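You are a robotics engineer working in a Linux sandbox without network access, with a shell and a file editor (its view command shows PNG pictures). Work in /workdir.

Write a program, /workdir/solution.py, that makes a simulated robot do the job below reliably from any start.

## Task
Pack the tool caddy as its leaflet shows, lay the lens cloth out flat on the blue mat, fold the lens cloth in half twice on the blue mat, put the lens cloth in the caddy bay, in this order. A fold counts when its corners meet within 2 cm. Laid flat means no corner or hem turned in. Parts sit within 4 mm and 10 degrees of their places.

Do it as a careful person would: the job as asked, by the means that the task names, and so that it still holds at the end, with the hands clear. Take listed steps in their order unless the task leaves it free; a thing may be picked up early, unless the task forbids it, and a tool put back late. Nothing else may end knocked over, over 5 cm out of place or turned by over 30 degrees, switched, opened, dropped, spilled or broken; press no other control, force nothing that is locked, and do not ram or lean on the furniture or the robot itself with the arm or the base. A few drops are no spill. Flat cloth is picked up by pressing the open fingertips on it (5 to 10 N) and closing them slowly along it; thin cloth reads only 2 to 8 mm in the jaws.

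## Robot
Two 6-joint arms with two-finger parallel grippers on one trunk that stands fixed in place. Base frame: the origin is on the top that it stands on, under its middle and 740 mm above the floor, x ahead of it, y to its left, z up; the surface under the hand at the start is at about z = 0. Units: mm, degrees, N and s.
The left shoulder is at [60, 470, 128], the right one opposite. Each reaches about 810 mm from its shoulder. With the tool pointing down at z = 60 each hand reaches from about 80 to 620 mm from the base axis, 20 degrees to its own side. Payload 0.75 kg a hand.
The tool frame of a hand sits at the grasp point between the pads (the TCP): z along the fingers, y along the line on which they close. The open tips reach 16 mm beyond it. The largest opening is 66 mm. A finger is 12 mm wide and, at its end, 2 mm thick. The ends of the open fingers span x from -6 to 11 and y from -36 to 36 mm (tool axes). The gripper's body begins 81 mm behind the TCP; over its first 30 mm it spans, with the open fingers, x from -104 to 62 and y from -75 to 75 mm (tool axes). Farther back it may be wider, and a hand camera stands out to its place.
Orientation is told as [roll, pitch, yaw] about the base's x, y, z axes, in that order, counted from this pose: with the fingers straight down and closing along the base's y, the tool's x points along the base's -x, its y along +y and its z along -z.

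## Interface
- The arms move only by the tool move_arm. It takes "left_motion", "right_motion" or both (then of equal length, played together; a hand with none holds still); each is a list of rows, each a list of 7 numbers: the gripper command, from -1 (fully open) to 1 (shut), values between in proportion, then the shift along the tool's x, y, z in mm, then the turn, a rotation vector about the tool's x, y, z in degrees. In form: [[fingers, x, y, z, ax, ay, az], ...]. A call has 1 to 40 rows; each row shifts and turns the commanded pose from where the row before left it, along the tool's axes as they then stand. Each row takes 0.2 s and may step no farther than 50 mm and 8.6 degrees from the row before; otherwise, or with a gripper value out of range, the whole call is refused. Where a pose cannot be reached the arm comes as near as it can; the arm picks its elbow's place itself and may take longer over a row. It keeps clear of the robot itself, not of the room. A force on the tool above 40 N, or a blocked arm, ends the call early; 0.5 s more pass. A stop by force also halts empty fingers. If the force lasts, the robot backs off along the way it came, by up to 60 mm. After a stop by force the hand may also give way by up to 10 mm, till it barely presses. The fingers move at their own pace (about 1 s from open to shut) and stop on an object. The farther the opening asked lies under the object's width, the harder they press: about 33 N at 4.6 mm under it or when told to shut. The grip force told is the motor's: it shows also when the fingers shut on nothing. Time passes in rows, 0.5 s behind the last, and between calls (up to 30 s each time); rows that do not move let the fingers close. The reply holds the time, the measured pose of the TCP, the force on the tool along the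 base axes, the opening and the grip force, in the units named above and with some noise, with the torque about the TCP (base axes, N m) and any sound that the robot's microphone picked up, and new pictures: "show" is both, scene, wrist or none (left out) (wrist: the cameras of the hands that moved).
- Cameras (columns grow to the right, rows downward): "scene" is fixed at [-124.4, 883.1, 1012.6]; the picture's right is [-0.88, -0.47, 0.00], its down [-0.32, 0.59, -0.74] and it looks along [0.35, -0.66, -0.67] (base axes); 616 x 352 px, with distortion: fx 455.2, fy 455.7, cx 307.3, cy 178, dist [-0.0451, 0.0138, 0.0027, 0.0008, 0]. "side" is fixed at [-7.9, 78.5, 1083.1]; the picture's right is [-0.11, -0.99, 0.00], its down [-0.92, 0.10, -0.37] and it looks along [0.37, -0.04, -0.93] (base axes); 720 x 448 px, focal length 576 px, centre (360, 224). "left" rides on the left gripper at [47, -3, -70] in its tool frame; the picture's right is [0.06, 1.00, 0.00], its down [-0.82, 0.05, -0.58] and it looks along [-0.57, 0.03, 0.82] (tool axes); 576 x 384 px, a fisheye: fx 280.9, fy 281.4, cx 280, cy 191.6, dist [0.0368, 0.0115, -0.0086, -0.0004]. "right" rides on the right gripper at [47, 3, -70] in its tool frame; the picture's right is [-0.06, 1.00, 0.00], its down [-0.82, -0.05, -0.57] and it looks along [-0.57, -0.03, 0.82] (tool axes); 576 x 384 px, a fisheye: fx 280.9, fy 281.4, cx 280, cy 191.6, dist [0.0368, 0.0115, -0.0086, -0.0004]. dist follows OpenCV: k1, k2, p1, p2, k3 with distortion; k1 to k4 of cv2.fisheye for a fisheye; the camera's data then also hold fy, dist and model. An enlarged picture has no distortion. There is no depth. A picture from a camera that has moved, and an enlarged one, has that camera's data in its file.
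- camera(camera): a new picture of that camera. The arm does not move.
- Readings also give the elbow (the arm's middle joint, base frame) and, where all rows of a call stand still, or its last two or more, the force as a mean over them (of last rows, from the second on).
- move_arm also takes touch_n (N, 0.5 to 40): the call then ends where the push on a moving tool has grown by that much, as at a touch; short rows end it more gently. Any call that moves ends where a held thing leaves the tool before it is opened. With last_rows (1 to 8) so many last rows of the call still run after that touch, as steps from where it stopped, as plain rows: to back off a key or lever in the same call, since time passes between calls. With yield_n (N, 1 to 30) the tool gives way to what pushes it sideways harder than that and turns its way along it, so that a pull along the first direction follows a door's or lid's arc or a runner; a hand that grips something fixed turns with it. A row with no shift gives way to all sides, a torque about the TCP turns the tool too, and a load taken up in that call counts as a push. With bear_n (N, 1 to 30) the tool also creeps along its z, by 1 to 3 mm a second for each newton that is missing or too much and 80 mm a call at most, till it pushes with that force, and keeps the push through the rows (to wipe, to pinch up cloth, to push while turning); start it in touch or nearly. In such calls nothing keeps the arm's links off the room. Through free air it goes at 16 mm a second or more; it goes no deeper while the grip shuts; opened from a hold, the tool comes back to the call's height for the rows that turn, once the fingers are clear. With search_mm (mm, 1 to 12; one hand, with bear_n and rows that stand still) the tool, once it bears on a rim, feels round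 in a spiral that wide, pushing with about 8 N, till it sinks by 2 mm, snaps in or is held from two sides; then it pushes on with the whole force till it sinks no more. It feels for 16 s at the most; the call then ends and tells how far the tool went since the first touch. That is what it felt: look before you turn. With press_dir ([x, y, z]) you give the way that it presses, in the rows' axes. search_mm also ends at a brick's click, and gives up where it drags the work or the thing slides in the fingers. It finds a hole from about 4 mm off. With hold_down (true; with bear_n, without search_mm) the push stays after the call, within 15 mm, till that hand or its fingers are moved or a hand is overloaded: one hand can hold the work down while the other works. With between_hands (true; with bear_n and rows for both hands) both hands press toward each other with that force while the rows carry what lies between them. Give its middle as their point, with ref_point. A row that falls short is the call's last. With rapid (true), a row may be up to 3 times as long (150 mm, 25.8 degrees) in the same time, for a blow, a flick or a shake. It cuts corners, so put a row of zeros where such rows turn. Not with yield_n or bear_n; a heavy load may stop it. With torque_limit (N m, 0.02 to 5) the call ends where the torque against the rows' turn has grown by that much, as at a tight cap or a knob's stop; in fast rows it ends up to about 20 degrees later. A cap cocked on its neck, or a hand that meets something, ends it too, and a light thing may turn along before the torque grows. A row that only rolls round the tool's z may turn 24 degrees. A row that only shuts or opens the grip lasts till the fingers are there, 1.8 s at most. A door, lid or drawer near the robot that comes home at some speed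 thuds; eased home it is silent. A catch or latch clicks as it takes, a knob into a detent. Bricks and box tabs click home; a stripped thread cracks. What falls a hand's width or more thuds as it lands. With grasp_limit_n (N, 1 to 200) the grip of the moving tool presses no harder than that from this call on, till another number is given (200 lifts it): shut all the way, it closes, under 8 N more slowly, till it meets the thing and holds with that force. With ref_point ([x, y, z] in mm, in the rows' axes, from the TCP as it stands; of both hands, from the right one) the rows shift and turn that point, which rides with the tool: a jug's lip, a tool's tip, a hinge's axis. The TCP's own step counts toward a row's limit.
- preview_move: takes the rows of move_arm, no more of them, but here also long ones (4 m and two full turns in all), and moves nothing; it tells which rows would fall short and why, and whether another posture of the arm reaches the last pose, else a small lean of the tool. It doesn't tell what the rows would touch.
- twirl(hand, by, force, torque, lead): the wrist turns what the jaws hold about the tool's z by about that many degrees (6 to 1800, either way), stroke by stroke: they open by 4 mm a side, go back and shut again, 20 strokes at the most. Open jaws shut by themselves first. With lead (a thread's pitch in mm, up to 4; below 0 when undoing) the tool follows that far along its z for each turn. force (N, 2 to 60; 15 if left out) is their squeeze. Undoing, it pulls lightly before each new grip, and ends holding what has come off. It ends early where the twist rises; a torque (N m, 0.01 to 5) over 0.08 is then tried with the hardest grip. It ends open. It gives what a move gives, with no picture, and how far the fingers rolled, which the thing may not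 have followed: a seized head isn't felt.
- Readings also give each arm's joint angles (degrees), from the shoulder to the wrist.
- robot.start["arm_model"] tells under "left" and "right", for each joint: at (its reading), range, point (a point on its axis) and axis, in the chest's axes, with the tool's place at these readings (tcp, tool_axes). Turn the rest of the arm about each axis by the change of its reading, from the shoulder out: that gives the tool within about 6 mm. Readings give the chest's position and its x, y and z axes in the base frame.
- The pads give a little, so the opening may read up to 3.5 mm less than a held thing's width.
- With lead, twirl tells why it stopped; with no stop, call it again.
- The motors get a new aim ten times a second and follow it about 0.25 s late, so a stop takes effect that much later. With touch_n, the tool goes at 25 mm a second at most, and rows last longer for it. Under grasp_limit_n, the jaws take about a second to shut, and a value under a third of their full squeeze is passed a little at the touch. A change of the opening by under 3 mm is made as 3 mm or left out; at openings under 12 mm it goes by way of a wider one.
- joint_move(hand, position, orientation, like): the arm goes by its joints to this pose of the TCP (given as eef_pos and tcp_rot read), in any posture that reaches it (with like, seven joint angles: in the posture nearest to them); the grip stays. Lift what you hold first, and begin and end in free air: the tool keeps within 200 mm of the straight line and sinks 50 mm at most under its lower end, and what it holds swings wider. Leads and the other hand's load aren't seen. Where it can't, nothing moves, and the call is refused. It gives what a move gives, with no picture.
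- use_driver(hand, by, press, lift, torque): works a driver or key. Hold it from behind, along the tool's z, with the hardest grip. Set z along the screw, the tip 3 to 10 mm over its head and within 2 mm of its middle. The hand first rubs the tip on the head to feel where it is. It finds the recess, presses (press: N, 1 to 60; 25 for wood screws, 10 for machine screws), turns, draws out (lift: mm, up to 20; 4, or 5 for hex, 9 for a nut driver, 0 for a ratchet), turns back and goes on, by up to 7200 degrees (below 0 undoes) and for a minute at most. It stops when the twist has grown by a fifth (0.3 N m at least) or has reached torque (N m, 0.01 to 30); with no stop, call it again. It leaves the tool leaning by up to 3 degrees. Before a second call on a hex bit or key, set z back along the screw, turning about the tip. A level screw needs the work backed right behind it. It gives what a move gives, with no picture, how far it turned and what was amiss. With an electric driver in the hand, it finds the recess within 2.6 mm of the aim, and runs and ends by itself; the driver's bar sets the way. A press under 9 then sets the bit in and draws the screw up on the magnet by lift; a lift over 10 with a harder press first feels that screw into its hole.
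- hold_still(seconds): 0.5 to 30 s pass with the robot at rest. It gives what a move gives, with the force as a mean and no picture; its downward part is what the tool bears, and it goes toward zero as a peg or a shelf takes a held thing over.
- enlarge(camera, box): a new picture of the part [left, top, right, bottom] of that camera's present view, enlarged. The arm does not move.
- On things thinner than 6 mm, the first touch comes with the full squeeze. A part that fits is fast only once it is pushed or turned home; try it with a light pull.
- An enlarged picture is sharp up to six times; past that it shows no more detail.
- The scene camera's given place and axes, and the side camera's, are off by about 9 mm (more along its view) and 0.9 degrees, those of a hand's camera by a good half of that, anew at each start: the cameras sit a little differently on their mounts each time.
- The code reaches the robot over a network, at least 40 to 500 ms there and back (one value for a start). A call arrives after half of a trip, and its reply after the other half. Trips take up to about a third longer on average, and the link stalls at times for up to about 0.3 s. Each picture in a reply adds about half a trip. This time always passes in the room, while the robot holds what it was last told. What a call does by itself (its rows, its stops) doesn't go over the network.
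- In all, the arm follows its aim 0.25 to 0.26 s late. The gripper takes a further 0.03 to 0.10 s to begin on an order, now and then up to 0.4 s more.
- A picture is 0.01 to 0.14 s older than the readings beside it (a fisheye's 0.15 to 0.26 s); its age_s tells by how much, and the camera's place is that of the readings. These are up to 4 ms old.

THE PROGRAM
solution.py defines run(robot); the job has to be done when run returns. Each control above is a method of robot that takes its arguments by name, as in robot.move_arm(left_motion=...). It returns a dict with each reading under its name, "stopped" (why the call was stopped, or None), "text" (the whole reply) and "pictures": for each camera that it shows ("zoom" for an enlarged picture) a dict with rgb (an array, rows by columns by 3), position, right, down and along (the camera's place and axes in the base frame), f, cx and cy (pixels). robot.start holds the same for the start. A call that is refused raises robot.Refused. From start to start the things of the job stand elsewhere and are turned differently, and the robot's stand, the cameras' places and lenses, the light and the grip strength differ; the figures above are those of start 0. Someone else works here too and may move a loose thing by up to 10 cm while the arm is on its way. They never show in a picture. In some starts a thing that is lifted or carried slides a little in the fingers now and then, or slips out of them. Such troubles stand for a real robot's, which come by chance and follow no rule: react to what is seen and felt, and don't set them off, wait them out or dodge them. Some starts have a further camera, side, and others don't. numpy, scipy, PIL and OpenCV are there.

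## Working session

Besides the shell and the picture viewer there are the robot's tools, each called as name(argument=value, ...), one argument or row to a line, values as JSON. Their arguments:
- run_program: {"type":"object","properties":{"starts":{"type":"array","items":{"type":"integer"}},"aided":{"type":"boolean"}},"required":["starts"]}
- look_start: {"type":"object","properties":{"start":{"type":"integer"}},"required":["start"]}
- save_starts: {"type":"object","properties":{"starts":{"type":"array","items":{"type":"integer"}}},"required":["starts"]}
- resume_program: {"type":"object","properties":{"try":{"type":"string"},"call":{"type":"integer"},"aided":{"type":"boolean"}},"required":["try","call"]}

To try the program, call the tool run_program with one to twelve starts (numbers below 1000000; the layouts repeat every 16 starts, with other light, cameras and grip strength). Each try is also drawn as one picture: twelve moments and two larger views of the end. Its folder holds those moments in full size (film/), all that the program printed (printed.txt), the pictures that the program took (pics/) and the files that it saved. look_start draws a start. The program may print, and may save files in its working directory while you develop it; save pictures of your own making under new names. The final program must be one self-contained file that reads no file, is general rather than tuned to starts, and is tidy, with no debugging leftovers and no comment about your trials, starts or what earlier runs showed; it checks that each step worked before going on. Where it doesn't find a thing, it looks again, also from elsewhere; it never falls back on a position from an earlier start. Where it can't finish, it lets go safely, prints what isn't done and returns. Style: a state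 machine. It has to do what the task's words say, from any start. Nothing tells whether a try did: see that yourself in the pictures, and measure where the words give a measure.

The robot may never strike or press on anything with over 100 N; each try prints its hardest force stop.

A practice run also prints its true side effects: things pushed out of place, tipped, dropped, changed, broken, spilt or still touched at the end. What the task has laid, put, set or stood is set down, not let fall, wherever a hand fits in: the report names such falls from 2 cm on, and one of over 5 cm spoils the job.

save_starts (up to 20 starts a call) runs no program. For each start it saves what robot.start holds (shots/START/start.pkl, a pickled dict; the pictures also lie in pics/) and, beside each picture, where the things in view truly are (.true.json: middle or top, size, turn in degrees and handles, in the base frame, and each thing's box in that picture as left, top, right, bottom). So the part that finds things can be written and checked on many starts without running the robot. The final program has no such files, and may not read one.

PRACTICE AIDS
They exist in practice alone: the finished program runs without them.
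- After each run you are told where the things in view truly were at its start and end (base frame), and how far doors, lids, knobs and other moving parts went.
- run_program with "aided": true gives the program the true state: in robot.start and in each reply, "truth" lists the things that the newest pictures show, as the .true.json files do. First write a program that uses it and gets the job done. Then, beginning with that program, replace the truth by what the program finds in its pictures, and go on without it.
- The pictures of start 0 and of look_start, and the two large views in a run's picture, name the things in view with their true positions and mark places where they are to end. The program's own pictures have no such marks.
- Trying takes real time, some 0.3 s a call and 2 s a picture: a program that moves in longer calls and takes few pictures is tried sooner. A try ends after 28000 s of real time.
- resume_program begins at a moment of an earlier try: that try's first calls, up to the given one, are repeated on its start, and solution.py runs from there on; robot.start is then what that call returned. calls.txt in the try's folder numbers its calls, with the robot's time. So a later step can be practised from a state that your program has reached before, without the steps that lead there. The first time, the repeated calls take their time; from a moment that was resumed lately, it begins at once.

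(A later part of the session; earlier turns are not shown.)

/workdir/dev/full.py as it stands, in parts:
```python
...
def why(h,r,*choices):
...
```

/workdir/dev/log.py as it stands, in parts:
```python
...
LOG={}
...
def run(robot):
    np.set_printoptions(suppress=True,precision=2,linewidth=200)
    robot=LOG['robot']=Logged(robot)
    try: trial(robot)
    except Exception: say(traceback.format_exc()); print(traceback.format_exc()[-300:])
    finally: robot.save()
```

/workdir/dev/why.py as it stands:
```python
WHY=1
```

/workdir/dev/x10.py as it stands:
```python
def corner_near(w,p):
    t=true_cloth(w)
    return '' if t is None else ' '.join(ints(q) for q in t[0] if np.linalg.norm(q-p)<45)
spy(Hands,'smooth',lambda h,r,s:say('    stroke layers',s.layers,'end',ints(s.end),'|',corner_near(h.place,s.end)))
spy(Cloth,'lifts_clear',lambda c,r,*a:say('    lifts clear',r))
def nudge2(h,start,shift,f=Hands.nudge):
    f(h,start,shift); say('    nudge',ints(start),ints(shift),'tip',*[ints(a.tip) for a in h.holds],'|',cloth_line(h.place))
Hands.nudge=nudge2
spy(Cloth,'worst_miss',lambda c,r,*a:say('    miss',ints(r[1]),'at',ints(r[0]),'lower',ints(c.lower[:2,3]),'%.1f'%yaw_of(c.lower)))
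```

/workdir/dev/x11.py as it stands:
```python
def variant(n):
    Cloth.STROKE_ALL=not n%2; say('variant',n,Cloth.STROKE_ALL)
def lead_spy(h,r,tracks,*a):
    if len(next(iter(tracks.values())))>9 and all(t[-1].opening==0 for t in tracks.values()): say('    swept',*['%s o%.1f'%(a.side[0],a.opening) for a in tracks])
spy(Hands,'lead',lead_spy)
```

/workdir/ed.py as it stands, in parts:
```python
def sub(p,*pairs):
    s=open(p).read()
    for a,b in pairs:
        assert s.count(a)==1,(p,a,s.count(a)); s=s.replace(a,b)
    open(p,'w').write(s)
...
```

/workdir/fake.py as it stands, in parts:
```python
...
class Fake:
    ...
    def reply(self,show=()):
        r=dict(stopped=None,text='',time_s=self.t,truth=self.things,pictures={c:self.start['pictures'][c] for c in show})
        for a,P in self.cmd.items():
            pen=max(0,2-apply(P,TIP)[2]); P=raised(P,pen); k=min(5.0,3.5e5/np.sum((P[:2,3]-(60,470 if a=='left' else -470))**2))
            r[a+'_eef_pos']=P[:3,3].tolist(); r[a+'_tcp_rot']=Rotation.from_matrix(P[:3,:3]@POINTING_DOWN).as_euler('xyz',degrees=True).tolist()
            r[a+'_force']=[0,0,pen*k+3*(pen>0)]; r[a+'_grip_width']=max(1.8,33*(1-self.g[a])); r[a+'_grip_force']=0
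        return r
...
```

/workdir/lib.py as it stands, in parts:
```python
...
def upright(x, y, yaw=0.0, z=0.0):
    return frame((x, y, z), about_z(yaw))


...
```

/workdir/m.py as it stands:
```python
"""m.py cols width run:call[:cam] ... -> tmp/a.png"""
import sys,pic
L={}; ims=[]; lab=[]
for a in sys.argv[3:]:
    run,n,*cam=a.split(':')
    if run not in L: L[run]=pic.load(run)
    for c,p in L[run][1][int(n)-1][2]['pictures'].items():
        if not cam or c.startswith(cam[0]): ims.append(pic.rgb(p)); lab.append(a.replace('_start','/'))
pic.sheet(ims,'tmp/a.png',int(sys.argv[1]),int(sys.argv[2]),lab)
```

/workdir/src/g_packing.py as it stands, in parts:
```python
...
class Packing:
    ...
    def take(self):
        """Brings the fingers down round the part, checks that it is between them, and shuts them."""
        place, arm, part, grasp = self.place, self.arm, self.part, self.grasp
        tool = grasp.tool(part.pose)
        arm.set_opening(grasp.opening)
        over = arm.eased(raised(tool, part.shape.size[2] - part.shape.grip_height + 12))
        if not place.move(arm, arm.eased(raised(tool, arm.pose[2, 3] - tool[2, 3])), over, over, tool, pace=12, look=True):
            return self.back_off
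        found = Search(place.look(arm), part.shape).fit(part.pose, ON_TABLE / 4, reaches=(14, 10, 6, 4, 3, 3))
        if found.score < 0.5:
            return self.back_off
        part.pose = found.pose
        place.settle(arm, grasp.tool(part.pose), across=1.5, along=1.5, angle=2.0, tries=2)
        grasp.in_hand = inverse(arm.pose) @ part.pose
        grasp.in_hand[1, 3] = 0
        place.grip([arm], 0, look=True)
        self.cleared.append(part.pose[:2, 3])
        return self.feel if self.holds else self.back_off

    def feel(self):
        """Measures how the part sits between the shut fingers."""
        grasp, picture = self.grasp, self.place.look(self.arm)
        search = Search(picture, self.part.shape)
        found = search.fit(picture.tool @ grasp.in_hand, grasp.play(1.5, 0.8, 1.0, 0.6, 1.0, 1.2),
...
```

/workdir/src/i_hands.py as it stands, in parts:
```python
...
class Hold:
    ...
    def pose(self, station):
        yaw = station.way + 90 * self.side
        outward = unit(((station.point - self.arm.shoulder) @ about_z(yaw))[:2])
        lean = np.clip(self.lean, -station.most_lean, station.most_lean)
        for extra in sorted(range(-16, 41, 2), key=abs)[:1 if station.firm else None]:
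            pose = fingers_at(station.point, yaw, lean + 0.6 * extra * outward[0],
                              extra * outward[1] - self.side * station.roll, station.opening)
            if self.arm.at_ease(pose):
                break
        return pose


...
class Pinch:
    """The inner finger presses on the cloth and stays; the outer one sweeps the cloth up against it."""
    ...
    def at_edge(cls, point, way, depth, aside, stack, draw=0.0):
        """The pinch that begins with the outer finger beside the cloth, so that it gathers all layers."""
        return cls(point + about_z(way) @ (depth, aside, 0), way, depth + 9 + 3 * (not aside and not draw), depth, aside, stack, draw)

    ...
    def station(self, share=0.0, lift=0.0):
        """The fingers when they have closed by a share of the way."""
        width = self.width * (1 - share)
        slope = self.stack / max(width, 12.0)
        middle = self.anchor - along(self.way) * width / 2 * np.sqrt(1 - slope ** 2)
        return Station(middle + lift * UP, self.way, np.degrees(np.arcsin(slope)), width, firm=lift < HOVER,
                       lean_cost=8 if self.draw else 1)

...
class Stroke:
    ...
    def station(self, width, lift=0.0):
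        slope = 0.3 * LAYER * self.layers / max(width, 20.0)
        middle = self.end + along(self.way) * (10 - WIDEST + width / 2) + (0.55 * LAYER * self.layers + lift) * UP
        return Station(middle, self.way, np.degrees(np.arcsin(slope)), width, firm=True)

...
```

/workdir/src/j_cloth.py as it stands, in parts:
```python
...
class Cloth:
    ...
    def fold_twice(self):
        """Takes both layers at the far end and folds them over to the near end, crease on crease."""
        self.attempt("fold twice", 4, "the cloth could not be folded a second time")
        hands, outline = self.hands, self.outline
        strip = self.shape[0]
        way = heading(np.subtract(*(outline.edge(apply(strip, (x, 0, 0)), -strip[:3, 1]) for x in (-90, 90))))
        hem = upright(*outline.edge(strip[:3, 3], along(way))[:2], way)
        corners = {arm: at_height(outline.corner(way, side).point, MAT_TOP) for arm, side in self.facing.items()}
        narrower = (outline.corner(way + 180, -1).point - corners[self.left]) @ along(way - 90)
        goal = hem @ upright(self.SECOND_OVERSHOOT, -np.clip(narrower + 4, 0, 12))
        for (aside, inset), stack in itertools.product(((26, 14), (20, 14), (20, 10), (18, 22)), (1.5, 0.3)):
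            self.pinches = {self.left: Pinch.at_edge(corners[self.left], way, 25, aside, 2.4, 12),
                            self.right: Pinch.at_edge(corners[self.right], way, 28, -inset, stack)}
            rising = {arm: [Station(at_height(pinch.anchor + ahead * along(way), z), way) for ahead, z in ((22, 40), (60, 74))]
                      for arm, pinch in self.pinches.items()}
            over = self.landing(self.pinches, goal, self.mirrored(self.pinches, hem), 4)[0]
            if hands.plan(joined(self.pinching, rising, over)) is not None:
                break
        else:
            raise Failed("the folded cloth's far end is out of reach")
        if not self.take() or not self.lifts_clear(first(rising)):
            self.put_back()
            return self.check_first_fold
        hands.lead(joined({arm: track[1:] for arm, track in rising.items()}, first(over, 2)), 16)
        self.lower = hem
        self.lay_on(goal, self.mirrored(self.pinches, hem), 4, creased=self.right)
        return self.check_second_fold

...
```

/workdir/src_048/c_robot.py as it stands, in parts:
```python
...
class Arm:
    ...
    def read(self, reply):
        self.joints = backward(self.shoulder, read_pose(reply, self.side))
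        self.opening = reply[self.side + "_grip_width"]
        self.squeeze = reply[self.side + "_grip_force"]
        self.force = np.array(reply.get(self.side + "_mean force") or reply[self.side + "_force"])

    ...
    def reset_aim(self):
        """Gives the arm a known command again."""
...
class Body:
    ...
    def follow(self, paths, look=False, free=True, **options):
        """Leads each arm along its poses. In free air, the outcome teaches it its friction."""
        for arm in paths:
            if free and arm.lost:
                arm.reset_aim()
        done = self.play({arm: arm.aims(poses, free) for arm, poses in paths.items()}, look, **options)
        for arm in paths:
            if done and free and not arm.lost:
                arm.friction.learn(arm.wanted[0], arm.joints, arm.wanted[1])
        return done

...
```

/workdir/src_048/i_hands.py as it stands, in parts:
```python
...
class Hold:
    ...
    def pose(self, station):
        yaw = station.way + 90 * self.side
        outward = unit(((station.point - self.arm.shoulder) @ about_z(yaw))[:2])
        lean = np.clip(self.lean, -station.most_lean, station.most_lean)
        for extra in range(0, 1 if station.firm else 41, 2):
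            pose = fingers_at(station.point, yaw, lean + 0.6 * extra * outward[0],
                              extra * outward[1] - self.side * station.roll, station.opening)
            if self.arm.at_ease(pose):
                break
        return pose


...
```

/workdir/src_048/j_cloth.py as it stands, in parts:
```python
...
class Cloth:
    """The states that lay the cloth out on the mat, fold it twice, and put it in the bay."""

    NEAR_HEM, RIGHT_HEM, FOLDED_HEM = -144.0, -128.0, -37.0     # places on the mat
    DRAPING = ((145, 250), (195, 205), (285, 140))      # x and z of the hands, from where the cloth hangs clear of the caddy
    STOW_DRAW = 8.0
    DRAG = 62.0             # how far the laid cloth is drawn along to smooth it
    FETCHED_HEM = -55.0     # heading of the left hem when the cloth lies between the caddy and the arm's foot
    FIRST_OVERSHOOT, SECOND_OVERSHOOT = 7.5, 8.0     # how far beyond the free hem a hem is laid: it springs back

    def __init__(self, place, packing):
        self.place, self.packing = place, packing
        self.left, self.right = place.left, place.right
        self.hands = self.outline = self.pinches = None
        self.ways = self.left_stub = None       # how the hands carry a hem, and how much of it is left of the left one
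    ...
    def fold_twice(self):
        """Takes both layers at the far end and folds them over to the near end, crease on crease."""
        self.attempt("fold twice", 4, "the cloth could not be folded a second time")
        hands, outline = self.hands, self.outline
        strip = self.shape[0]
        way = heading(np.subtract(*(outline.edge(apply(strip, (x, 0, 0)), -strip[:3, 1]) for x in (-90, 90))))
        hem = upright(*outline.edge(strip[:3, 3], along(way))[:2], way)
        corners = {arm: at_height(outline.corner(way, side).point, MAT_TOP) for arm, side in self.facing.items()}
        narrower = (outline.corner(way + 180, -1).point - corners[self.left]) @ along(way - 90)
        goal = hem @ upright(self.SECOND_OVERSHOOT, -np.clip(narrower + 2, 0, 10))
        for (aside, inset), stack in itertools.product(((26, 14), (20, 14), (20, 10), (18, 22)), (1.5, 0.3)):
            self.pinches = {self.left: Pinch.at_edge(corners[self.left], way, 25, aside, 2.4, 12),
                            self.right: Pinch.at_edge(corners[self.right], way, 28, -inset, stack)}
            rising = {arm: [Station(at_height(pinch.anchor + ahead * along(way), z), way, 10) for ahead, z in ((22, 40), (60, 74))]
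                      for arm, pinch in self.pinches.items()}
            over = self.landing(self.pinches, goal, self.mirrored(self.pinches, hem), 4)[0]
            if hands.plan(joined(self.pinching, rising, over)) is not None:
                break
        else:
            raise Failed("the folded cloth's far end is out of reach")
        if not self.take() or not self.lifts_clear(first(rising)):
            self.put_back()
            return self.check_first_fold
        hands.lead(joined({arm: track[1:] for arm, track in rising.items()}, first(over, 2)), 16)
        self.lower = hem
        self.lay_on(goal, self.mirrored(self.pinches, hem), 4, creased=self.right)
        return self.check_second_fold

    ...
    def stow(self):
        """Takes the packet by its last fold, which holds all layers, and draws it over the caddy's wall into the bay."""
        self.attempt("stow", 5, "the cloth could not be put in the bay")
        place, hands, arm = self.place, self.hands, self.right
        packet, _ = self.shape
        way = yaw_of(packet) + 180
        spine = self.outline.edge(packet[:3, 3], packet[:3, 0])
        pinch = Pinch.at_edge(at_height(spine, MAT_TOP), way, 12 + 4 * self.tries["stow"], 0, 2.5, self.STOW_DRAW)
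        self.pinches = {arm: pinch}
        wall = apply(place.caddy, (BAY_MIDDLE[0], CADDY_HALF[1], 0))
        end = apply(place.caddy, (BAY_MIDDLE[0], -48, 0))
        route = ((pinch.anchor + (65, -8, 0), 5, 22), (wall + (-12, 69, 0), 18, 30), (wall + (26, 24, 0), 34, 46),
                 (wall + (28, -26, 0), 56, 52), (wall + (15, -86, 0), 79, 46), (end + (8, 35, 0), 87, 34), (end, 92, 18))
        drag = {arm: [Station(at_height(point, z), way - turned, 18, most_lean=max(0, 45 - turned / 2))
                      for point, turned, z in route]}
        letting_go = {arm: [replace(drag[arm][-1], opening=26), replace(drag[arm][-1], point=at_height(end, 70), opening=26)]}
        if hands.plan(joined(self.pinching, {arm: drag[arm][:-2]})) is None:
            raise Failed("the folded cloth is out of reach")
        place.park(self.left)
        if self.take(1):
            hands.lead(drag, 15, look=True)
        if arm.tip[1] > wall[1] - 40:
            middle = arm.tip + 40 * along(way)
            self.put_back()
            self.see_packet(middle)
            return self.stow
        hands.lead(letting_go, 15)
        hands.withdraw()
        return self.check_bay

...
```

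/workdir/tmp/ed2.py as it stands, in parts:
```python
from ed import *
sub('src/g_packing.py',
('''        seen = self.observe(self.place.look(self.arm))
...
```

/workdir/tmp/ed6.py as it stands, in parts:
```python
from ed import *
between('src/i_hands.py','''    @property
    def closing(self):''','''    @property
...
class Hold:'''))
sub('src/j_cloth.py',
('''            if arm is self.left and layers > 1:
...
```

```bash
cd /workdir && cat go.sh build.py dev/full.py; ls -t dev | head -20; cat dev/from.py; ls -d runs/04[0-5]*; tail -n 30 runs/045*/solution.py | cut -c1-200
```

```text
#!/bin/bash
# go.sh V script snapshot
echo "V=$1" > tmp/v.py; python3 build.py dev/log.py dev/cloth.py dev/plan.py dev/exp.py tmp/v.py "${@:2}"
import sys,glob,pickle,base64
s=''.join(open(f).read() for f in sorted(glob.glob('/workdir/src/*.py')))
open('/workdir/lib.py','w').write(s)
for f in sys.argv[1:]:
    if '@' in f:   # run@call : embed the snapshot taken at that call
        run,call=f.split('@'); notes=pickle.load(open(f'/workdir/runs/{run}/log.pkl','rb'))[2]
        blob=[n[2] for n in notes if n[1]=='snap' and n[0]==int(call)][-1]
        t=pickle.load(open(f'/workdir/runs/{run}/log.pkl','rb'))[1][int(call)-1][2]['time_s']
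        s+='\n\nglobals().setdefault("SNAPS",{})[%r]=%r\n'%(t,base64.b64encode(blob))
    else: s+='\n\n'+open(f).read()
open('/workdir/solution.py','w').write(s)
compile(s,'solution.py','exec')
def spy(cls,name,show):
    f=getattr(cls,name)
    def g(self,*a,**k):
        r=f(self,*a,**k)
        try: show(self,r,*a)
        except Exception: say('spy',name,traceback.format_exc()[-200:])
        return r
    g.__name__=name; setattr(cls,name,g)
def ints(v): return ','.join('%d'%round(x) for x in np.ravel(v))
def true_cloth(w):
    for name,kw,r in LOG['robot'].calls[::-1][:3]:
        c=truth(r,'lens cloth')
        if c:
            maty=round((w.mat[1,3]-40)/50)*50+40; C=apply(w.mat@inverse(upright(370,maty)),np.array(c[0]['own_corners'],float))
            return C,c[0]['lies_open'],c[0]['top_z']
def cloth_line(w):
    t=true_cloth(w); return '' if t is None else ' '.join(ints(p) for p in t[0])+' open %.2f top %d'%t[1:]
def held_line(p,r,picture):
    g=p.grasp; say('    held in_hand',(inverse(PADS)@g.in_hand)[:3,3].round(1),g.in_hand[:3,2].round(3),'open',p.arm.opening,'off',p.offset.round(1))
    LOG['robot'].note('held',p.part.pocket,picture.tool,picture.camera,g.in_hand.copy())
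spy(Packing,'see_held',held_line)
spy(Packing,'see_caddy',lambda p,r,*a:say('    caddy',r and (r.matches,round(r.share,2),r.change.round(1)),'bias',((p.bias@p.arm.pose)-p.arm.pose)[:3,3].round(1)))
spy(Packing,'observe',lambda p,r,*a:say('    seen',r,' '.join('%.2f'%q.score for q in p.loose)))
spy(Body,'settle',lambda b,r,arm,pose:say('    settle',r,(arm.pose-pose)[:3,3].round(1),step_between(arm.pose,pose)[3:].round(1)))
spy(Cloth,'overview',lambda c,o,*a:(say('  overview area %.3f in view %.2f'%(o.area/CLOTH**2,o.in_view),'| true',cloth_line(c.place)),LOG['robot'].note('outline',o.points.astype(np.float32),true_cloth(c.place))))
spy(Pinch,'fitted',lambda q,r,*a:say('    fitted',r if r is None else (r.anchor-q.anchor)[:2].round(1),'G%.0f aside %.0f'%(q.depth,q.aside)))
spy(Hands,'plan',lambda h,r,*a:say('  plan',r,r is not None and [(x.arm.side[0],x.side,int(x.lean)) for x in h.holds.values()]))
spy(Hands,'press',lambda h,r,st,*a:say('    press',*['%s F%s off %s tilt %s'%(a.side[0],ints(a.force),(a.pose-h.holds[a].pose(s))[:3,3].round(1),step_between(h.holds[a].pose(s),a.pose)[3:5].round(1)) for a,(s,) in st.items()]))
spy(Hands,'pinch',lambda h,r,ps:say('    pinch',*['%s at %s G%d o%.1f'%(a.side[0],ints(p.anchor),p.depth,a.opening) for a,p in ps.items()]))
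def lead_line(h,r,tracks,*a):
    if 'pictures' in h.place.reply and h.place.reply['pictures'] or len(next(iter(tracks.values())))==1 and next(iter(tracks.values()))[0].point[2]>200:
        say('    lead',*['%s %s o%.1f F%s'%(a.side[0],ints(a.tip),a.opening,ints(a.force)) for a in tracks],'|',cloth_line(h.place) if h.place.reply['pictures'] else '')
spy(Hands,'lead',lead_line)
def drive(w,p,c,state):
    while state:
        name=state.__name__; owner=state.__self__; t0=time.process_time()
        if owner is c or name=='choose': w.robot.note('state',name); snap(w)
        if owner is c: say('>>',name)
        try: state=state()
        except Failed as e:
            say('FAILED',e); print('FAILED',e)
            if owner is c and name=='turn_over' and c.outline.area>0.88*CLOTH**2: state=c.fold_once; continue
            if owner is c: break
            w.grip([w.right],WIDEST); w.park(w.right); state=c.find; continue
        g=p.grasp; extra=''
        if owner is p:
            if name in('choose','approach') and g and p.part and p.part.pose is not None:
                T=g.tool(p.part.pose); extra=f'at {p.part.pose[:3,3].round(1)} yaw {yaw_of(T@frame(rotation=POINTING_DOWN)):.0f} lean {180-tilt_of(T):.0f} open {g.opening:.0f}'
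            if name in('align','insert','sink'): extra=f'off {p.offset.round(1)} F {p.arm.force}'
            if name=='press_home': extra=f'proud {p.proud:.1f}'
            say(name,p.part and p.part.pocket,extra,'t=%d cpu=%.1f'%(w.reply['time_s'],time.process_time()-t0))
        else:
            if name=='inspect': extra='area %.3f '%(c.outline.area/CLOTH**2)+'lacking %.1f at %s'%(c.lacking,ints(c.flaw))
            if name in('check_first_fold','check_second_fold'): extra='shape %s %.1f %s'%(ints(c.shape[0][:2,3]),yaw_of(c.shape[0]),(2*c.shape[1]).round(1))
            say('<<',name,extra,'t=%d cpu=%.1f'%(w.reply['time_s'],time.process_time()-t0))
            if name in globals().get('STOP',()): break
    print({k if isinstance(k,str) else k[0]+'*':v for k,v in (p.tries+c.tries).items() if v>1},int(w.reply['time_s']))
def setup(robot):
    w=begin(robot); p=Packing(w,None); c=Cloth(w,p); p.then=c.find
    if 'FROM' in globals():
        for part in p.parts: part.packed,part.pose=True,w.caddy@part.seats()[0]
        c.hands=Hands(w,w.furniture+[s.placed(w.caddy) for s in ROUND_BAY]+[block((-200,200),(MAT_HALF+15,500),(0,12),500).placed(w.mat)],p.bodies())
    return w,p,c
def trial(robot):
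    w,p,c=setup(robot); state=p.survey
    if 'FROM' in globals():
        state=getattr(c,FROM)
        if FROM=='lift': c.overview(c.on_mat(-20,-15),3)
        if FROM=='fold_twice':
            state=c.check_first_fold; w.look(w.left); C=true_cloth(w)[0]; c.lower=upright(*(C[0]+C[1])[:2]/2,heading(C[1]-C[0])+90)
    drive(w,p,c,state)
def why(h,r,*choices):
    if r is not None: return
    for tracks in choices:
        for arm,track in tracks.items():
            for side in (1,-1):
                out=[]
                for st in track:
                    ok=[(lean,Hold(arm,side,lean).pose(st)) for lean in span(40,4)]; ok=[(l,P) for l,P in ok if arm.at_ease(P) and abs(arm.twist(P))<163]
                    good=[l for l,P in ok if h._room(arm,[st],[P])>7]
                    out.append('%d..%d'%(min(good),max(good)) if good else 'room' if ok else 'reach')
                say('  why',arm.side,side,' '.join(out))
            say('  why pts',' '.join(ints(st.point) for st in track))
if "WHY" in globals(): spy(Hands,"plan",why)
def inspect2(c,f=Cloth.inspect):
    r=f(c)
    if 'FORCE_TURN' in globals() and r.__name__=='fold_once' and not c.tries['turn over']: say('  would fold now'); return c.turn_over
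    return r
inspect2.__name__='inspect'; Cloth.inspect=inspect2
x11.py
var.py
full.py
x10.py
e8.py
e7.py
e6.py
e5.py
x9.py
from.py
log.py
x8.py
why.py
x7.py
x6.py
x5.py
x4.py
x3.py
x2.py
x1.py
FROM='fold_twice'
runs/040_start46
runs/041_start46
runs/042_start46
runs/043_start46
runs/044_start63
runs/045_start46
                say('  why',arm.side,side,' '.join(out))
            say('  why pts',' '.join(ints(st.point) for st in track))
if "WHY" in globals(): spy(Hands,"plan",why)
def inspect2(c,f=Cloth.inspect):
    r=f(c)
    if 'FORCE_TURN' in globals() and r.__name__=='fold_once' and not c.tries['turn over']: say('  would fold now'); return c.turn_over
    return r
inspect2.__name__='inspect'; Cloth.inspect=inspect2


FROM='fold_twice'


def zoom(w,arm,tag,box=(190,70,370,230)):
    r=w.robot.enlarge(camera=arm.side,box=list(box))
    say('   ',tag,'tip',arm.tip.round(1),'o%.1f'%arm.opening,'F',ints(arm.force),'|',cloth_line(w))
def pinch2(h,pinches):
    tracks={arm:p.closing for arm,p in pinches.items()}; shifts=h.press(first(tracks),9.0)
    n=max(map(len,tracks.values())); T={arm:(t[:1]*n+t)[-n:] for arm,t in tracks.items()}
    arm=next(iter(pinches)); k=len(np.arange(0,pinches[arm].draw+8,4.0)); zoom(h.place,arm,'pressed')
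    for a,b in ((0,k),(k,n-3),(n-3,n)):
        h.lead({x:t[a:b] for x,t in T.items()},shifts=shifts); zoom(h.place,arm,'step')
    h.lead({arm:[p.lifted] for arm,p in pinches.items()},8,look=True); zoom(h.place,arm,'lifted')
Hands.pinch=pinch2
def nudge2(h,start,shift,f=Hands.nudge):
    f(h,start,shift); say('    nudge',ints(start),ints(shift),'tip',*[ints(a.tip) for a in h.holds],'|',cloth_line(h.place))
Hands.nudge=nudge2


globals().setdefault("SNAPS",{})[960.3]=b'gASVwWgAAAAAAAB9lCiMBHJvb22UjBZudW1weS5fY29yZS5tdWx0aWFycmF5lIwGc2NhbGFylJOUjAVudW1weZSMBWR0eXBllJOUjAJmOJSJiIeUUpQoSwOMATyUTk5OSv////9K/////0sAdJRiQwjX4KdzdD
```

```bash
cd /workdir && cat dryc.py; cat fake.py | head -70; sed -n '/^def hand_solids/,/^def hand_gap/p;/^HAND_POINTS/p;/^def fingers_at/,/^$/p' src/*.py
```

```text
"""dry run of the cloth states with a scripted outline"""
from fake import *
import fake,os,time
def room(w):
    w.backdrop=[s.placed(w.caddy) for s in (S.LEAFLET,S.WALL)]; w.right_edge=w.caddy[1,3]-470; return w
S.begin=lambda robot:room(fake.begin(robot)); S.Logged.save=lambda s:0; S.FROM=os.environ.get('FROM','find'); S.Locator.mat=lambda *a:None
class Flat:
    def __init__(self,poly):
        self.camera=frame((300,0,1e5)); im=np.zeros((2000,2000),np.float32); cv2.fillPoly(im,[np.round(np.array(poly)[:,:2]+1000).astype(np.int32)],1); self.colours={'yellow':im}
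    def shows(self,p): return np.ones(len(p),bool)
    def project(self,p): return p[:,:2]+1000
def box(x0,x1,y0,y1): return [(x0,y0),(x1,y0),(x1,y1),(x0,y1)]
def trace(c,pictures,middle,reach,height,cell=1.25):
    import inspect
    names=[f.function for f in inspect.stack()]; m=c.place.mat[1,3]; x=370+c.NEAR_HEM
    C=[t for t in c.place.robot.start['truth'] if t['name']=='lens cloth'][0]['own_corners']
    if 'find' in names or 'fetch' in names and 'take' not in names and c.right.tip[1]<-300 and not getattr(c,'slid',0): poly=C
    elif 'fetch' in names or ('lift' in names or 'look_again' in names) and c.tries['lift']<4: c.slid=1; x0={90:105,140:145,190:160}[round(m)]; poly=apply(upright(x0,-152,-48),level([(0,0),(240,0),(240,-150),(0,-200)],0))
    elif 'inspect' in names or 'turn_over' in names or 'fold_once' in names and 'take' in names or 'smooth' in names: poly=box(x,x+240,m+c.RIGHT_HEM,m+c.RIGHT_HEM+240)
    elif 'fold_once' in names: poly=box(x,x+240,m-200,m+c.FOLDED_HEM)
    elif 'check_first_fold' in names or 'fold_twice' in names: poly=box(x,x+242,m+c.FOLDED_HEM-119,m+c.FOLDED_HEM)
    elif 'check_bay' in names or 'square_up' in names: poly=box(420,540,m-340,m-220)
    else: poly=box(x,x+120,m+c.FOLDED_HEM-119,m+c.FOLDED_HEM)
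    if 'fetch' in names: c.slid=1
    return S.Outline([Flat(poly)],middle,reach,height,(),cell)
S.Cloth.trace=trace; S.cloth_at=lambda p,s:np.zeros(len(s),bool)
fetch=S.Cloth.fetch
def fetch2(c): c.slid=1; return fetch(c)
fetch2.__name__='fetch'; S.Cloth.fetch=fetch2
for s in map(int,sys.argv[1:]):
    print('=====',s); S.LOG['f']=open(f'tmp/dry{s}.txt','w'); S.run(Fake(s))
"""kinematic stand-in for dry runs of solution.py (catches exceptions, checks plans)"""
import pickle,sys,numpy as np,lay
import solution as S
from solution import *
class Refused(Exception): pass
class Fake:
    Refused=Refused
    def __init__(self,s):
        self.start=pickle.load(open(f'shots/{s}/start.pkl','rb')); self.things=lay.things(s); self.start['truth']=self.things; self.t=0; self.n=0
        self.cmd={a:read_pose(self.start,a) for a in('left','right')}; self.g={'left':-1,'right':-1}
    def reply(self,show=()):
        r=dict(stopped=None,text='',time_s=self.t,truth=self.things,pictures={c:self.start['pictures'][c] for c in show})
        for a,P in self.cmd.items():
            pen=max(0,2-apply(P,TIP)[2]); P=raised(P,pen); k=min(5.0,3.5e5/np.sum((P[:2,3]-(60,470 if a=='left' else -470))**2))
            r[a+'_eef_pos']=P[:3,3].tolist(); r[a+'_tcp_rot']=Rotation.from_matrix(P[:3,:3]@POINTING_DOWN).as_euler('xyz',degrees=True).tolist()
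            r[a+'_force']=[0,0,pen*k+3*(pen>0)]; r[a+'_grip_width']=max(1.8,33*(1-self.g[a])); r[a+'_grip_force']=0
        return r
    def move_arm(self,show=None,**k):
        ms={a:k[a+'_motion'] for a in self.cmd if a+'_motion' in k}; self.n+=1
        for a,rows in ms.items():
            assert 0<len(rows)<=40
            for r in rows:
                assert np.linalg.norm(r[1:4])<=50 and np.linalg.norm(r[4:])<=8.6 and abs(r[0])<=1,r
                self.cmd[a]=self.cmd[a]@step(r[1:]); self.g[a]=r[0]
        self.t+=0.2*len(rows)+0.8; return self.reply(ms if show else ())
    def joint_move(self,hand,position,orientation):
        self.cmd[hand]=frame(position,Rotation.from_euler('xyz',orientation,degrees=True).as_matrix()@POINTING_DOWN); return self.reply()
    def enlarge(self,**k): return self.reply()
def begin(robot):
    Friction.BASE=Friction.BASE*0; Friction.PER_LOAD=Friction.PER_LOAD*0
    w=S.Workplace(robot); w.calibration.state[:]=0; y=[t for t in robot.start['truth'] if t['name']=='blue mat'][0]['top'][1]
    w.calibration.put('mat',upright(370,y)); w.calibration.put('caddy',upright(392,y-280))
    for a in (w.left,w.right): a.lost=False
    return w
HAND_POINTS = np.vstack([grid(*(np.linspace(a, b, int((b - a) / 15) + 2) for a, b in box)) for box in HAND_BOXES])
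def hand_solids(tool, opening):
    fingers = [solid.placed(tool @ place) for place in finger_frames(opening) for solid in FINGER]
    return fingers + [solid.placed(tool) for solid in HAND]


def hand_gap(tool, opening, large, small=()):
def fingers_at(point, yaw, lean=0.0, roll=0.0, opening=0.0):
    """Tool pose with the fingertips' middle over a point and their lowest corner at its height.
```

```bash
cd /workdir && PYTHONPATH=.:$PYTHONPATH python3 - <<'E'
import shutil
from ed import *
shutil.copy('src_048/j_cloth.py','src/j_cloth.py')
sub('src/j_cloth.py',"    STOW_DRAW = 8.0\n","")
sub('src/j_cloth.py',"self.STOW_DRAW)","7)")
sub('src/j_cloth.py',"np.clip(narrower + 2, 0, 10)","np.clip(narrower + 4, 0, 12)")
sub('src/i_hands.py',"for extra in sorted(range(-16, 41, 2), key=abs)[:1 if station.firm else None]:","for extra in range(0, 1 if station.firm else 41, 2):")
sub('src/g_packing.py',"""        self.cleared.append(part.pose[:2, 3])
        return self.feel if self.holds else self.back_off
""","""        self.cleared.append(part.pose[:2, 3])
        crosswise = sum(part.shape.size[:2]) - grasp.width
        if part.shape.period and abs(arm.opening + 1 - crosswise) < 1.8:
            part.pose = part.pose @ upright(0, 0, 90)
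            return self.back_off
        return self.feel if self.holds else self.back_off
""")
sub('src/c_robot.py',"""        for arm in paths:
            if free and arm.lost:
                arm.reset_aim()
""","""        crowded = len(paths) > 1 and "out of reach" in self.reply["text"]     # a joint move might then flip the wrist
        for arm in paths:
            if free and arm.lost and not crowded:
                arm.reset_aim()
""")
E
cat ed.py; grep -v why runs/045_start46/say.txt | cut -c1-200 | head -30; grep -n "^HAND_BOXES" -A8 src/*.py; cat dev/x11.py > tmp/x11_old.py; echo "def variant(n): pass" > dev/x11.py; tail -n 3 tmp/x11_old.py >> dev/x11.py
```

```text
def sub(p,*pairs):
    s=open(p).read()
    for a,b in pairs:
        assert s.count(a)==1,(p,a,s.count(a)); s=s.replace(a,b)
    open(p,'w').write(s)
def between(p,a,b,new):
    s=open(p).read(); i=s.index(a); j=s.index(b,i) if b else len(s)
    open(p,'w').write(s[:i]+new+s[j:])
[1] >> check_first_fold
[3]   overview area 0.540 in view 1.00 | true 232,127,4 470,120,3 468,133,12 228,122,15 open 0.53 top 17
[3] << check_first_fold shape 352,71 1.1 [245.4 129.7] t=965 cpu=0.5
[3] >> fold_twice
[3]   plan 0 [('l', -1, -20), ('r', -1, 32)]
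[7]     lead l 462,103,48 o32.8 F2,-1,0 r 468,27,50 o36.5 F0,-1,0 | 232,127,4 470,120,3 468,133,12 228,122,15 open 0.53 top 17
[7]     fitted [0.5 1. ] G24 aside 31
[7]     fitted [ 0.5 -0.5] G28 aside -12
[10]     press l F-6,6,9 off [ 3.6 -2.6  1.6] tilt [0.8 0.6] r F-8,-9,7 off [4.4 6.5 1. ] tilt [ 0.5 -0.9]
[11]     pressed tip [466.1 101.3   5.9] o33.4 F -6,6,9 | 232,127,4 470,120,3 471,127,15 228,123,15 open 0.53 top 16
[13]     step tip [465.3 101.9   6.1] o38.5 F 7,-4,2 | 232,127,4 470,120,3 469,129,14 228,122,15 open 0.53 top 15
[15]     step tip [449.1 100.8   6.3] o14.6 F -1,2,5 | 232,127,4 460,118,3 455,117,26 229,121,15 open 0.50 top 26
[17]     step tip [440.2 100.8   6. ] o3.5 F 9,-4,2 | 233,125,4 446,119,3 441,109,16 232,119,14 open 0.47 top 19
[18]     lead l 439,103,18 o3.4 F3,-2,0 r 450,28,18 o1.8 F-4,-4,-2 | 233,125,4 445,120,14 441,113,33 232,119,14 open 0.47 top 33
[19]     lifted tip [439.1 103.1  18.4] o3.4 F 3,-2,0 | 233,125,4 445,120,15 441,113,33 232,119,14 open 0.47 top 33
[20]     lead l 423,102,42 o3.4 F4,-3,0 r 429,27,41 o1.8 F2,4,0 | 233,125,4 430,118,38 425,112,56 231,119,14 open 0.43 top 56
[22]     lead l 248,104,18 o3.4 F1,-5,-2 r 249,27,17 o1.8 F-1,3,-1 | 232,124,5 254,120,14 251,114,32 231,122,12 open 0.22 top 40
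[23]     lead l 235,104,50 o27.8 F1,-1,-1 r 233,27,50 o28.3 F1,0,-1 | 232,124,4 225,119,19 216,130,1 228,123,6 open 0.27 top 38
[24]   plan 0 [('l', 1, 0)]
[27]     lead l 271,106,52 o11.8 F0,0,0 | 232,124,4 225,119,19 216,130,1 228,123,6 open 0.27 top 38
[30]     press l F-4,6,8 off [ 1.1 -0.7 -1.3] tilt [-0.3 -0.5]
[32]     lead l 243,106,52 o65.6 F-1,1,-2 | 232,124,4 220,123,17 217,132,2 228,123,6 open 0.27 top 32
[32]   plan 0 [('l', 1, 0)]
[34]     lead l 271,28,53 o12.1 F-1,1,-2 | 232,124,4 220,123,17 217,132,2 228,123,6 open 0.27 top 32
[37]     press l F1,-1,13 off [-0.8  0.1 -1.6] tilt [-0.3 -0.4]
[39]     lead l 244,27,54 o66.0 F-1,2,-1 | 232,124,4 203,125,14 203,135,1 226,122,4 open 0.29 top 36
[40]     under 227,130,4 228,15,4
[40] << fold_twice  t=1060 cpu=1.8
[40] >> check_second_fold
[43]   overview area 0.292 in view 1.00 | true 232,123,4 203,125,14 203,135,1 225,122,4 open 0.29 top 36
src/c_robot.py:23:HAND_BOXES = (((-25, 25), (-75, 75), (-108, -81)), ((-104, -20), (-27, 27), (-135, -81)),
src/c_robot.py-24-              ((30, 62), (-17, 17), (-100, -64)), ((-32, 32), (-36, 36), (-215, -100)))
src/c_robot.py-25-HAND = [block(*box, spacing=500) for box in HAND_BOXES]
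src/c_robot.py-26-HAND_POINTS = np.vstack([grid(*(np.linspace(a, b, int((b - a) / 15) + 2) for a, b in box)) for box in HAND_BOXES])
src/c_robot.py-27-
src/c_robot.py-28-
src/c_robot.py-29-def finger_frames(opening):
src/c_robot.py-30-    return [frame((0, sign * opening / 2, 0), np.diag([1.0, sign, 1.0])) for sign in (-1, 1)]
src/c_robot.py-31-Traceback (most recent call last):
  File "<stdin>", line 4, in <module>
  File "/workdir/ed.py", line 3, in sub
    for a,b in pairs:
        ^^^
ValueError: too many values to unpack (expected 2)
```

```bash
cd /workdir && PYTHONPATH=.:$PYTHONPATH python3 - <<'E'
import shutil
from ed import *
shutil.copy('src_048/j_cloth.py','src/j_cloth.py')
sub('src/j_cloth.py',("    STOW_DRAW = 8.0\n","    CATCH = 25, 26, 12\n"),("self.STOW_DRAW)","7)"),("np.clip(narrower + 2, 0, 10)","np.clip(narrower + 4, 0, 12)"),
 ("""        for (aside, inset), stack in itertools.product(((26, 14), (20, 14), (20, 10), (18, 22)), (1.5, 0.3)):
            self.pinches = {self.left: Pinch.at_edge(corners[self.left], way, 25, aside, 2.4, 12),""",
  """        depth, aside, draw = self.CATCH
        for (aside, inset), stack in itertools.product(((aside, 14), (aside, 9), (aside - 6, 9), (20, 14), (20, 10), (18, 22)), (1.5, 0.3)):
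            self.pinches = {self.left: Pinch.at_edge(corners[self.left], way, depth, aside, 2.4, draw),"""))
sub('src/i_hands.py',("for extra in sorted(range(-16, 41, 2), key=abs)[:1 if station.firm else None]:","for extra in range(0, 1 if station.firm else 41, 2):"))
sub('src/g_packing.py',("""        self.cleared.append(part.pose[:2, 3])
        return self.feel if self.holds else self.back_off
""","""        self.cleared.append(part.pose[:2, 3])
        crosswise = sum(part.shape.size[:2]) - grasp.width
        if part.shape.period and abs(arm.opening + 1 - crosswise) < 1.8:
            part.pose = part.pose @ upright(0, 0, 90)
            return self.back_off
        return self.feel if self.holds else self.back_off
"""))
sub('src/c_robot.py',("""        for arm in paths:
            if free and arm.lost:
                arm.reset_aim()
""","""        crowded = len(paths) > 1 and "out of reach" in self.reply["text"]     # a joint move might then flip the wrist
        for arm in paths:
            if free and arm.lost and not crowded:
                arm.reset_aim()
"""))
E
for a in 26 40 48 56; do echo "Cloth.CATCH=(25,$a,8)" > tmp/v.py; python3 build.py dev/log.py dev/why.py dev/full.py dev/x10.py tmp/v.py; FROM=fold_once python3 - <<'E' 2>&1 | tail -3
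import sys; sys.argv=['x']
exec(open('dryc.py').read().split("for s in map")[0])
S.FROM='inspect'
for s in (0,1,7):
    S.LOG['f']=open(f'tmp/dry{s}.txt','w'); S.run(Fake(s))
E
echo aside $a; for s in 0 1 7; do awk '/>> fold_twice/{f=1} f' tmp/dry$s.txt | grep -E "plan 0|fitted" | head -3 | tr '\n' ' '; echo; done; done
```

```text
{} 209
{} 210
{} 213
aside 26
[30]   plan 0 [('l', -1, -12), ('r', -1, 32)] [33]     fitted [1. 1.] G25 aside 26 [33]     fitted [ 1.5 -0.5] G28 aside -14 
[30]   plan 0 [('l', -1, -24), ('r', 1, -8)] [33]     fitted [1. 1.] G25 aside 26 [33]     fitted [ 1.5 -0.5] G28 aside -14 
[30]   plan 0 [('l', -1, -8), ('r', 1, -24)] [33]     fitted [1. 1.] G25 aside 26 [33]     fitted [ 1.5 -0.5] G28 aside -14 
{} 209
{} 210
{} 213
aside 40
[30]   plan 0 [('l', -1, -24), ('r', -1, 32)] [33]     fitted [1. 1.] G25 aside 40 [33]     fitted [ 1.5 -0.5] G28 aside -14 
[30]   plan 0 [('l', -1, -16), ('r', 1, -24)] [33]     fitted [1. 1.] G25 aside 40 [33]     fitted [ 1.5 -0.5] G28 aside -14 
[30]   plan 0 [('l', -1, -16), ('r', 1, -24)] [33]     fitted [1. 1.] G25 aside 40 [33]     fitted [ 1.5 -0.5] G28 aside -14 
{} 209
{} 211
{} 214
aside 48
[30]   plan 0 [('l', -1, -28), ('r', -1, 32)] [33]     fitted [1.  0.5] G25 aside 48 [33]     fitted [ 1.5 -0.5] G28 aside -14 
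[30]   plan 0 [('l', -1, -24), ('r', 1, -20)] [33]     fitted [1.  0.5] G25 aside 48 [33]     fitted [ 1.5 -0.5] G28 aside -14 
[30]   plan 0 [('l', -1, -24), ('r', 1, -20)] [33]     fitted [1.  0.5] G25 aside 48 [33]     fitted [ 1.5 -0.5] G28 aside -14 
{} 209
{} 211
{} 214
aside 56
[30]   plan 0 [('l', -1, -28), ('r', -1, 28)] [33]     fitted [1. 1.] G25 aside 56 [33]     fitted [ 1.5 -0.5] G28 aside -9 
[30]   plan 0 [('l', -1, -28), ('r', 1, -24)] [33]     fitted [1. 1.] G25 aside 56 [33]     fitted [ 1.5 -0.5] G28 aside -14 
[30]   plan 0 [('l', -1, -28), ('r', 1, -24)] [33]     fitted [1. 1.] G25 aside 56 [33]     fitted [ 1.5 -0.5] G28 aside -14 
```

```bash
cd /workdir && cat > exp.sh <<'E'
#!/bin/bash
# exp.sh "python lines" RUN@CALL
printf '%b\n' "$1" > tmp/v.py; python3 build.py dev/log.py dev/why.py dev/full.py dev/x10.py dev/from.py tmp/v.py "${@:2}"
E
chmod +x exp.sh; ./exp.sh "Cloth.CATCH=(25,50,6)\nSTOP=('check_second_fold',)" 037_start46@299; grep -c SNAPS solution.py; sed -n 298,300p runs/037_start46/calls.txt; grep -o 'SNAPS",{})\[[0-9.]*\]' solution.py
```

```text
2
298 955.0 s enlarge
299 960.3 s move_arm
300 970.0 s move_arm
SNAPS",{})[960.3]
```

resume_program(
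  try="037_start46",
  call=299,
  aided=true,
)

```text
start 46: the program ran to its end; ended at 1070 s after 34 calls; force stops 0; side effects: none; picture: runs/050_start46/film.png
truly, at the start (base frame, mm): solder pump middle [496.0, -362.0, 11.0], turned -86.0 degrees; tip pack middle [363.0, -299.0, 17.0], turned 78.0 degrees; pocket multimeter middle [131.0, -189.0, 15.0], turned -59.0 degrees; meter battery middle [634.0, -433.0, 24.0], turned -83.0 degrees; meter battery middle [579.0, -488.0, 24.0], turned -126.0 degrees; flux bottle middle [416.0, -305.0, 39.0], turned 49.0 degrees; solder spool middle [164.0, -296.0, 15.0], turned -92.0 degrees; tip cleaner middle [393.0, -405.0, 14.0], turned -141.0 degrees; wire spool middle [554.0, -356.0, 17.0], turned -2.0 degrees; wire spool middle [642.0, -568.0, 17.0], turned 12.0 degrees; lens cloth middle [301.0, -527.0, 11.0], its own corners [[187.0, -462.0, 1.0], [182.0, -575.0, 1.0], [423.0, -572.0, 1.0], [420.0, -494.0, 1.0]], 42% lying open; blue mat top [370.0, 140.0, 2.0], turned -90.0 degrees; caddy bay top [482.0, -140.0, 7.0], turned -90.0 degrees; brown mailer right back ear middle [402.0, 501.0, 2.0], turned to 0.0 degrees (shut 90.0, open 0.0); brown mailer right wall top middle [320.0, 460.0, 2.0], turned to 0.0 degrees (shut 90.0, open 0.0); brown mailer right outer wall middle [320.0, 492.0, 2.0], turned to -0.0 degrees (shut 90.0, open 0.0)
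truly, at the end (base frame, mm): solder pump middle [239.0, -118.0, 23.0], turned -90.0 degrees; tip pack middle [239.0, -218.0, 29.0], turned 90.0 degrees; pocket multimeter middle [295.0, -88.0, 27.0], turned -90.0 degrees; meter battery middle [293.0, -182.0, 36.0], turned 90.0 degrees; meter battery middle [294.0, -151.0, 36.0], turned -90.0 degrees; flux bottle middle [295.0, -218.0, 51.0], turned 78.0 degrees; solder spool middle [362.0, -66.0, 27.0], turned -103.0 degrees; tip cleaner middle [362.0, -120.0, 26.0], turned -112.0 degrees; wire spool middle [362.0, -169.0, 29.0], turned 67.0 degrees; wire spool middle [363.0, -216.0, 29.0], turned 78.0 degrees; lens cloth middle [240.0, 72.0, 6.0], its own corners [[227.0, 126.0, 3.0], [162.0, 131.0, 7.0], [153.0, 139.0, 4.0], [224.0, 127.0, 4.0]], 34% lying open; blue mat top [370.0, 140.0, 2.0], turned -90.0 degrees; caddy bay top [482.0, -140.0, 7.0], turned -90.0 degrees; tool caddy middle [392.0, -140.0, 14.0], turned -90.0 degrees; relay box middle [270.0, 345.0, 11.0], turned -90.0 degrees; diode box middle [380.0, 345.0, 11.0], turned -86.0 degrees
truly, parts that move: brown mailer right back ear turns from 90 (shut) to 0 (open) degrees: 0 at the start, 0 to 0 on the way, 0 at the end; brown mailer right wall top turns from 90 (shut) to 0 (open) degrees: 0 at the start, 0 to 0 on the way, 0 at the end; brown mailer right outer wall turns from 90 (shut) to 0 (open) degrees: -0 at the start, -0 to -0 on the way, -0 at the end; brown mailer right inner wall turns from 90 (shut) to 0 (open) degrees: 0 at the start, 0 to 0 on the way, 0 at the end
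FAILED the corners of the cloth's second fold do not meet
{} 1070
```

```bash
cd /workdir; d=$(ls -d runs/05* | tail -1); echo $d; grep -v why $d/say.txt | cut -c1-200
```

```text
runs/050_start46
[1] >> check_first_fold
[3]   overview area 0.527 in view 1.00 | true 232,127,4 470,120,3 468,133,12 228,122,15 open 0.53 top 17
[3]     miss 0,14,0 at 452,97,0 lower 351,123 88.5
[3]   plan 0 [('l', -1, 0)]
[5]     lead l 452,110,50 o0.0 F-2,0,-1 | 232,127,4 470,120,3 468,133,12 228,122,15 open 0.53 top 17
[8]     nudge 452,111,4 0,-14,0 tip 455,93,44 | 232,127,4 470,120,3 474,124,13 231,124,14 open 0.53 top 15
[8] << check_first_fold shape 354,72 1.2 [242.2 128.1] t=982 cpu=0.4
[8] >> check_first_fold
[10]   overview area 0.539 in view 1.00 | true 232,127,4 470,120,3 474,124,13 231,124,14 open 0.53 top 15
[10]     miss 4,5,0 at 452,97,0 lower 351,123 88.5
[10] << check_first_fold shape 353,70 0.5 [246.7 128.2] t=989 cpu=0.3
[10] >> fold_twice
[10]   plan 0 [('l', -1, -28), ('r', 1, -24)]
[14]     lead l 470,78,48 o34.0 F3,-2,0 r 469,23,49 o36.5 F-1,-2,-1 | 232,127,4 470,120,3 474,124,13 231,124,14 open 0.53 top 15
[14]     fitted [-0.5  1. ] G25 aside 50
[14]     fitted [ 0.5 -2. ] G28 aside -14
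[17]     press l F-7,5,10 off [ 3.2 -1.9  1.4] tilt [0.5 0.6] r F-8,-9,8 off [2.  3.9 1.3] tilt [-0.7  0.9]
[19]     lead l 443,76,18 o2.0 F-2,-1,-1 r 450,25,21 o2.9 F1,3,0 | 232,125,4 461,102,4 463,113,27 234,120,14 open 0.46 top 34
[19]     pinch l at 450,77,2 G25 o2.0 r at 452,21,2 G28 o2.9
[20]     lead l 429,75,41 o1.9 F1,-2,0 r 429,24,42 o2.8 F-4,-2,-1 | 232,125,4 449,99,29 449,112,51 234,120,14 open 0.43 top 56
[20]     lifts clear True
[22]     lead l 252,79,18 o2.0 F0,-4,0 r 250,29,20 o2.8 F0,4,-2 | 232,125,3 273,105,12 276,114,26 228,126,4 open 0.22 top 31
[23]     lead l 236,83,46 o28.4 F0,0,-2 r 235,25,50 o27.6 F1,2,0 | 232,125,3 272,108,14 272,118,20 228,125,3 open 0.24 top 36
[24]   plan 0 [('l', 1, 0)]
[27]     lead l 273,82,50 o12.4 F0,0,-2 | 232,125,3 272,108,14 272,118,20 228,125,3 open 0.24 top 36
[30]     press l F-3,5,7 off [-0.4 -0.7 -1.9] tilt [-0.  -0.3]
[32]     lead l 245,82,51 o65.6 F0,2,-2 | 232,125,3 167,130,7 158,138,4 229,126,4 open 0.34 top 32
[32]     stroke layers 4 end 222,82,2 | 232,125,3 229,126,4
[33] << fold_twice  t=1065 cpu=1.7
[33] >> check_second_fold
[34]   overview area 0.341 in view 1.00 | true 232,125,3 167,130,7 158,138,4 229,126,4 open 0.34 top 32
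[34]     miss -87,-4,0 at 254,28,0 lower 230,70 -179.9
[34] FAILED the corners of the cloth's second fold do not meet
```

```bash
cd /workdir && python3 m.py 3 1500 050_start46:19:l 050_start46:20:l 050_start46:22:l 050_start46:23:l 050_start46:27:l 050_start46:32:l 050_start46:34 050_start46:23:r 050_start46:22:r
```

```text
(no output)
```

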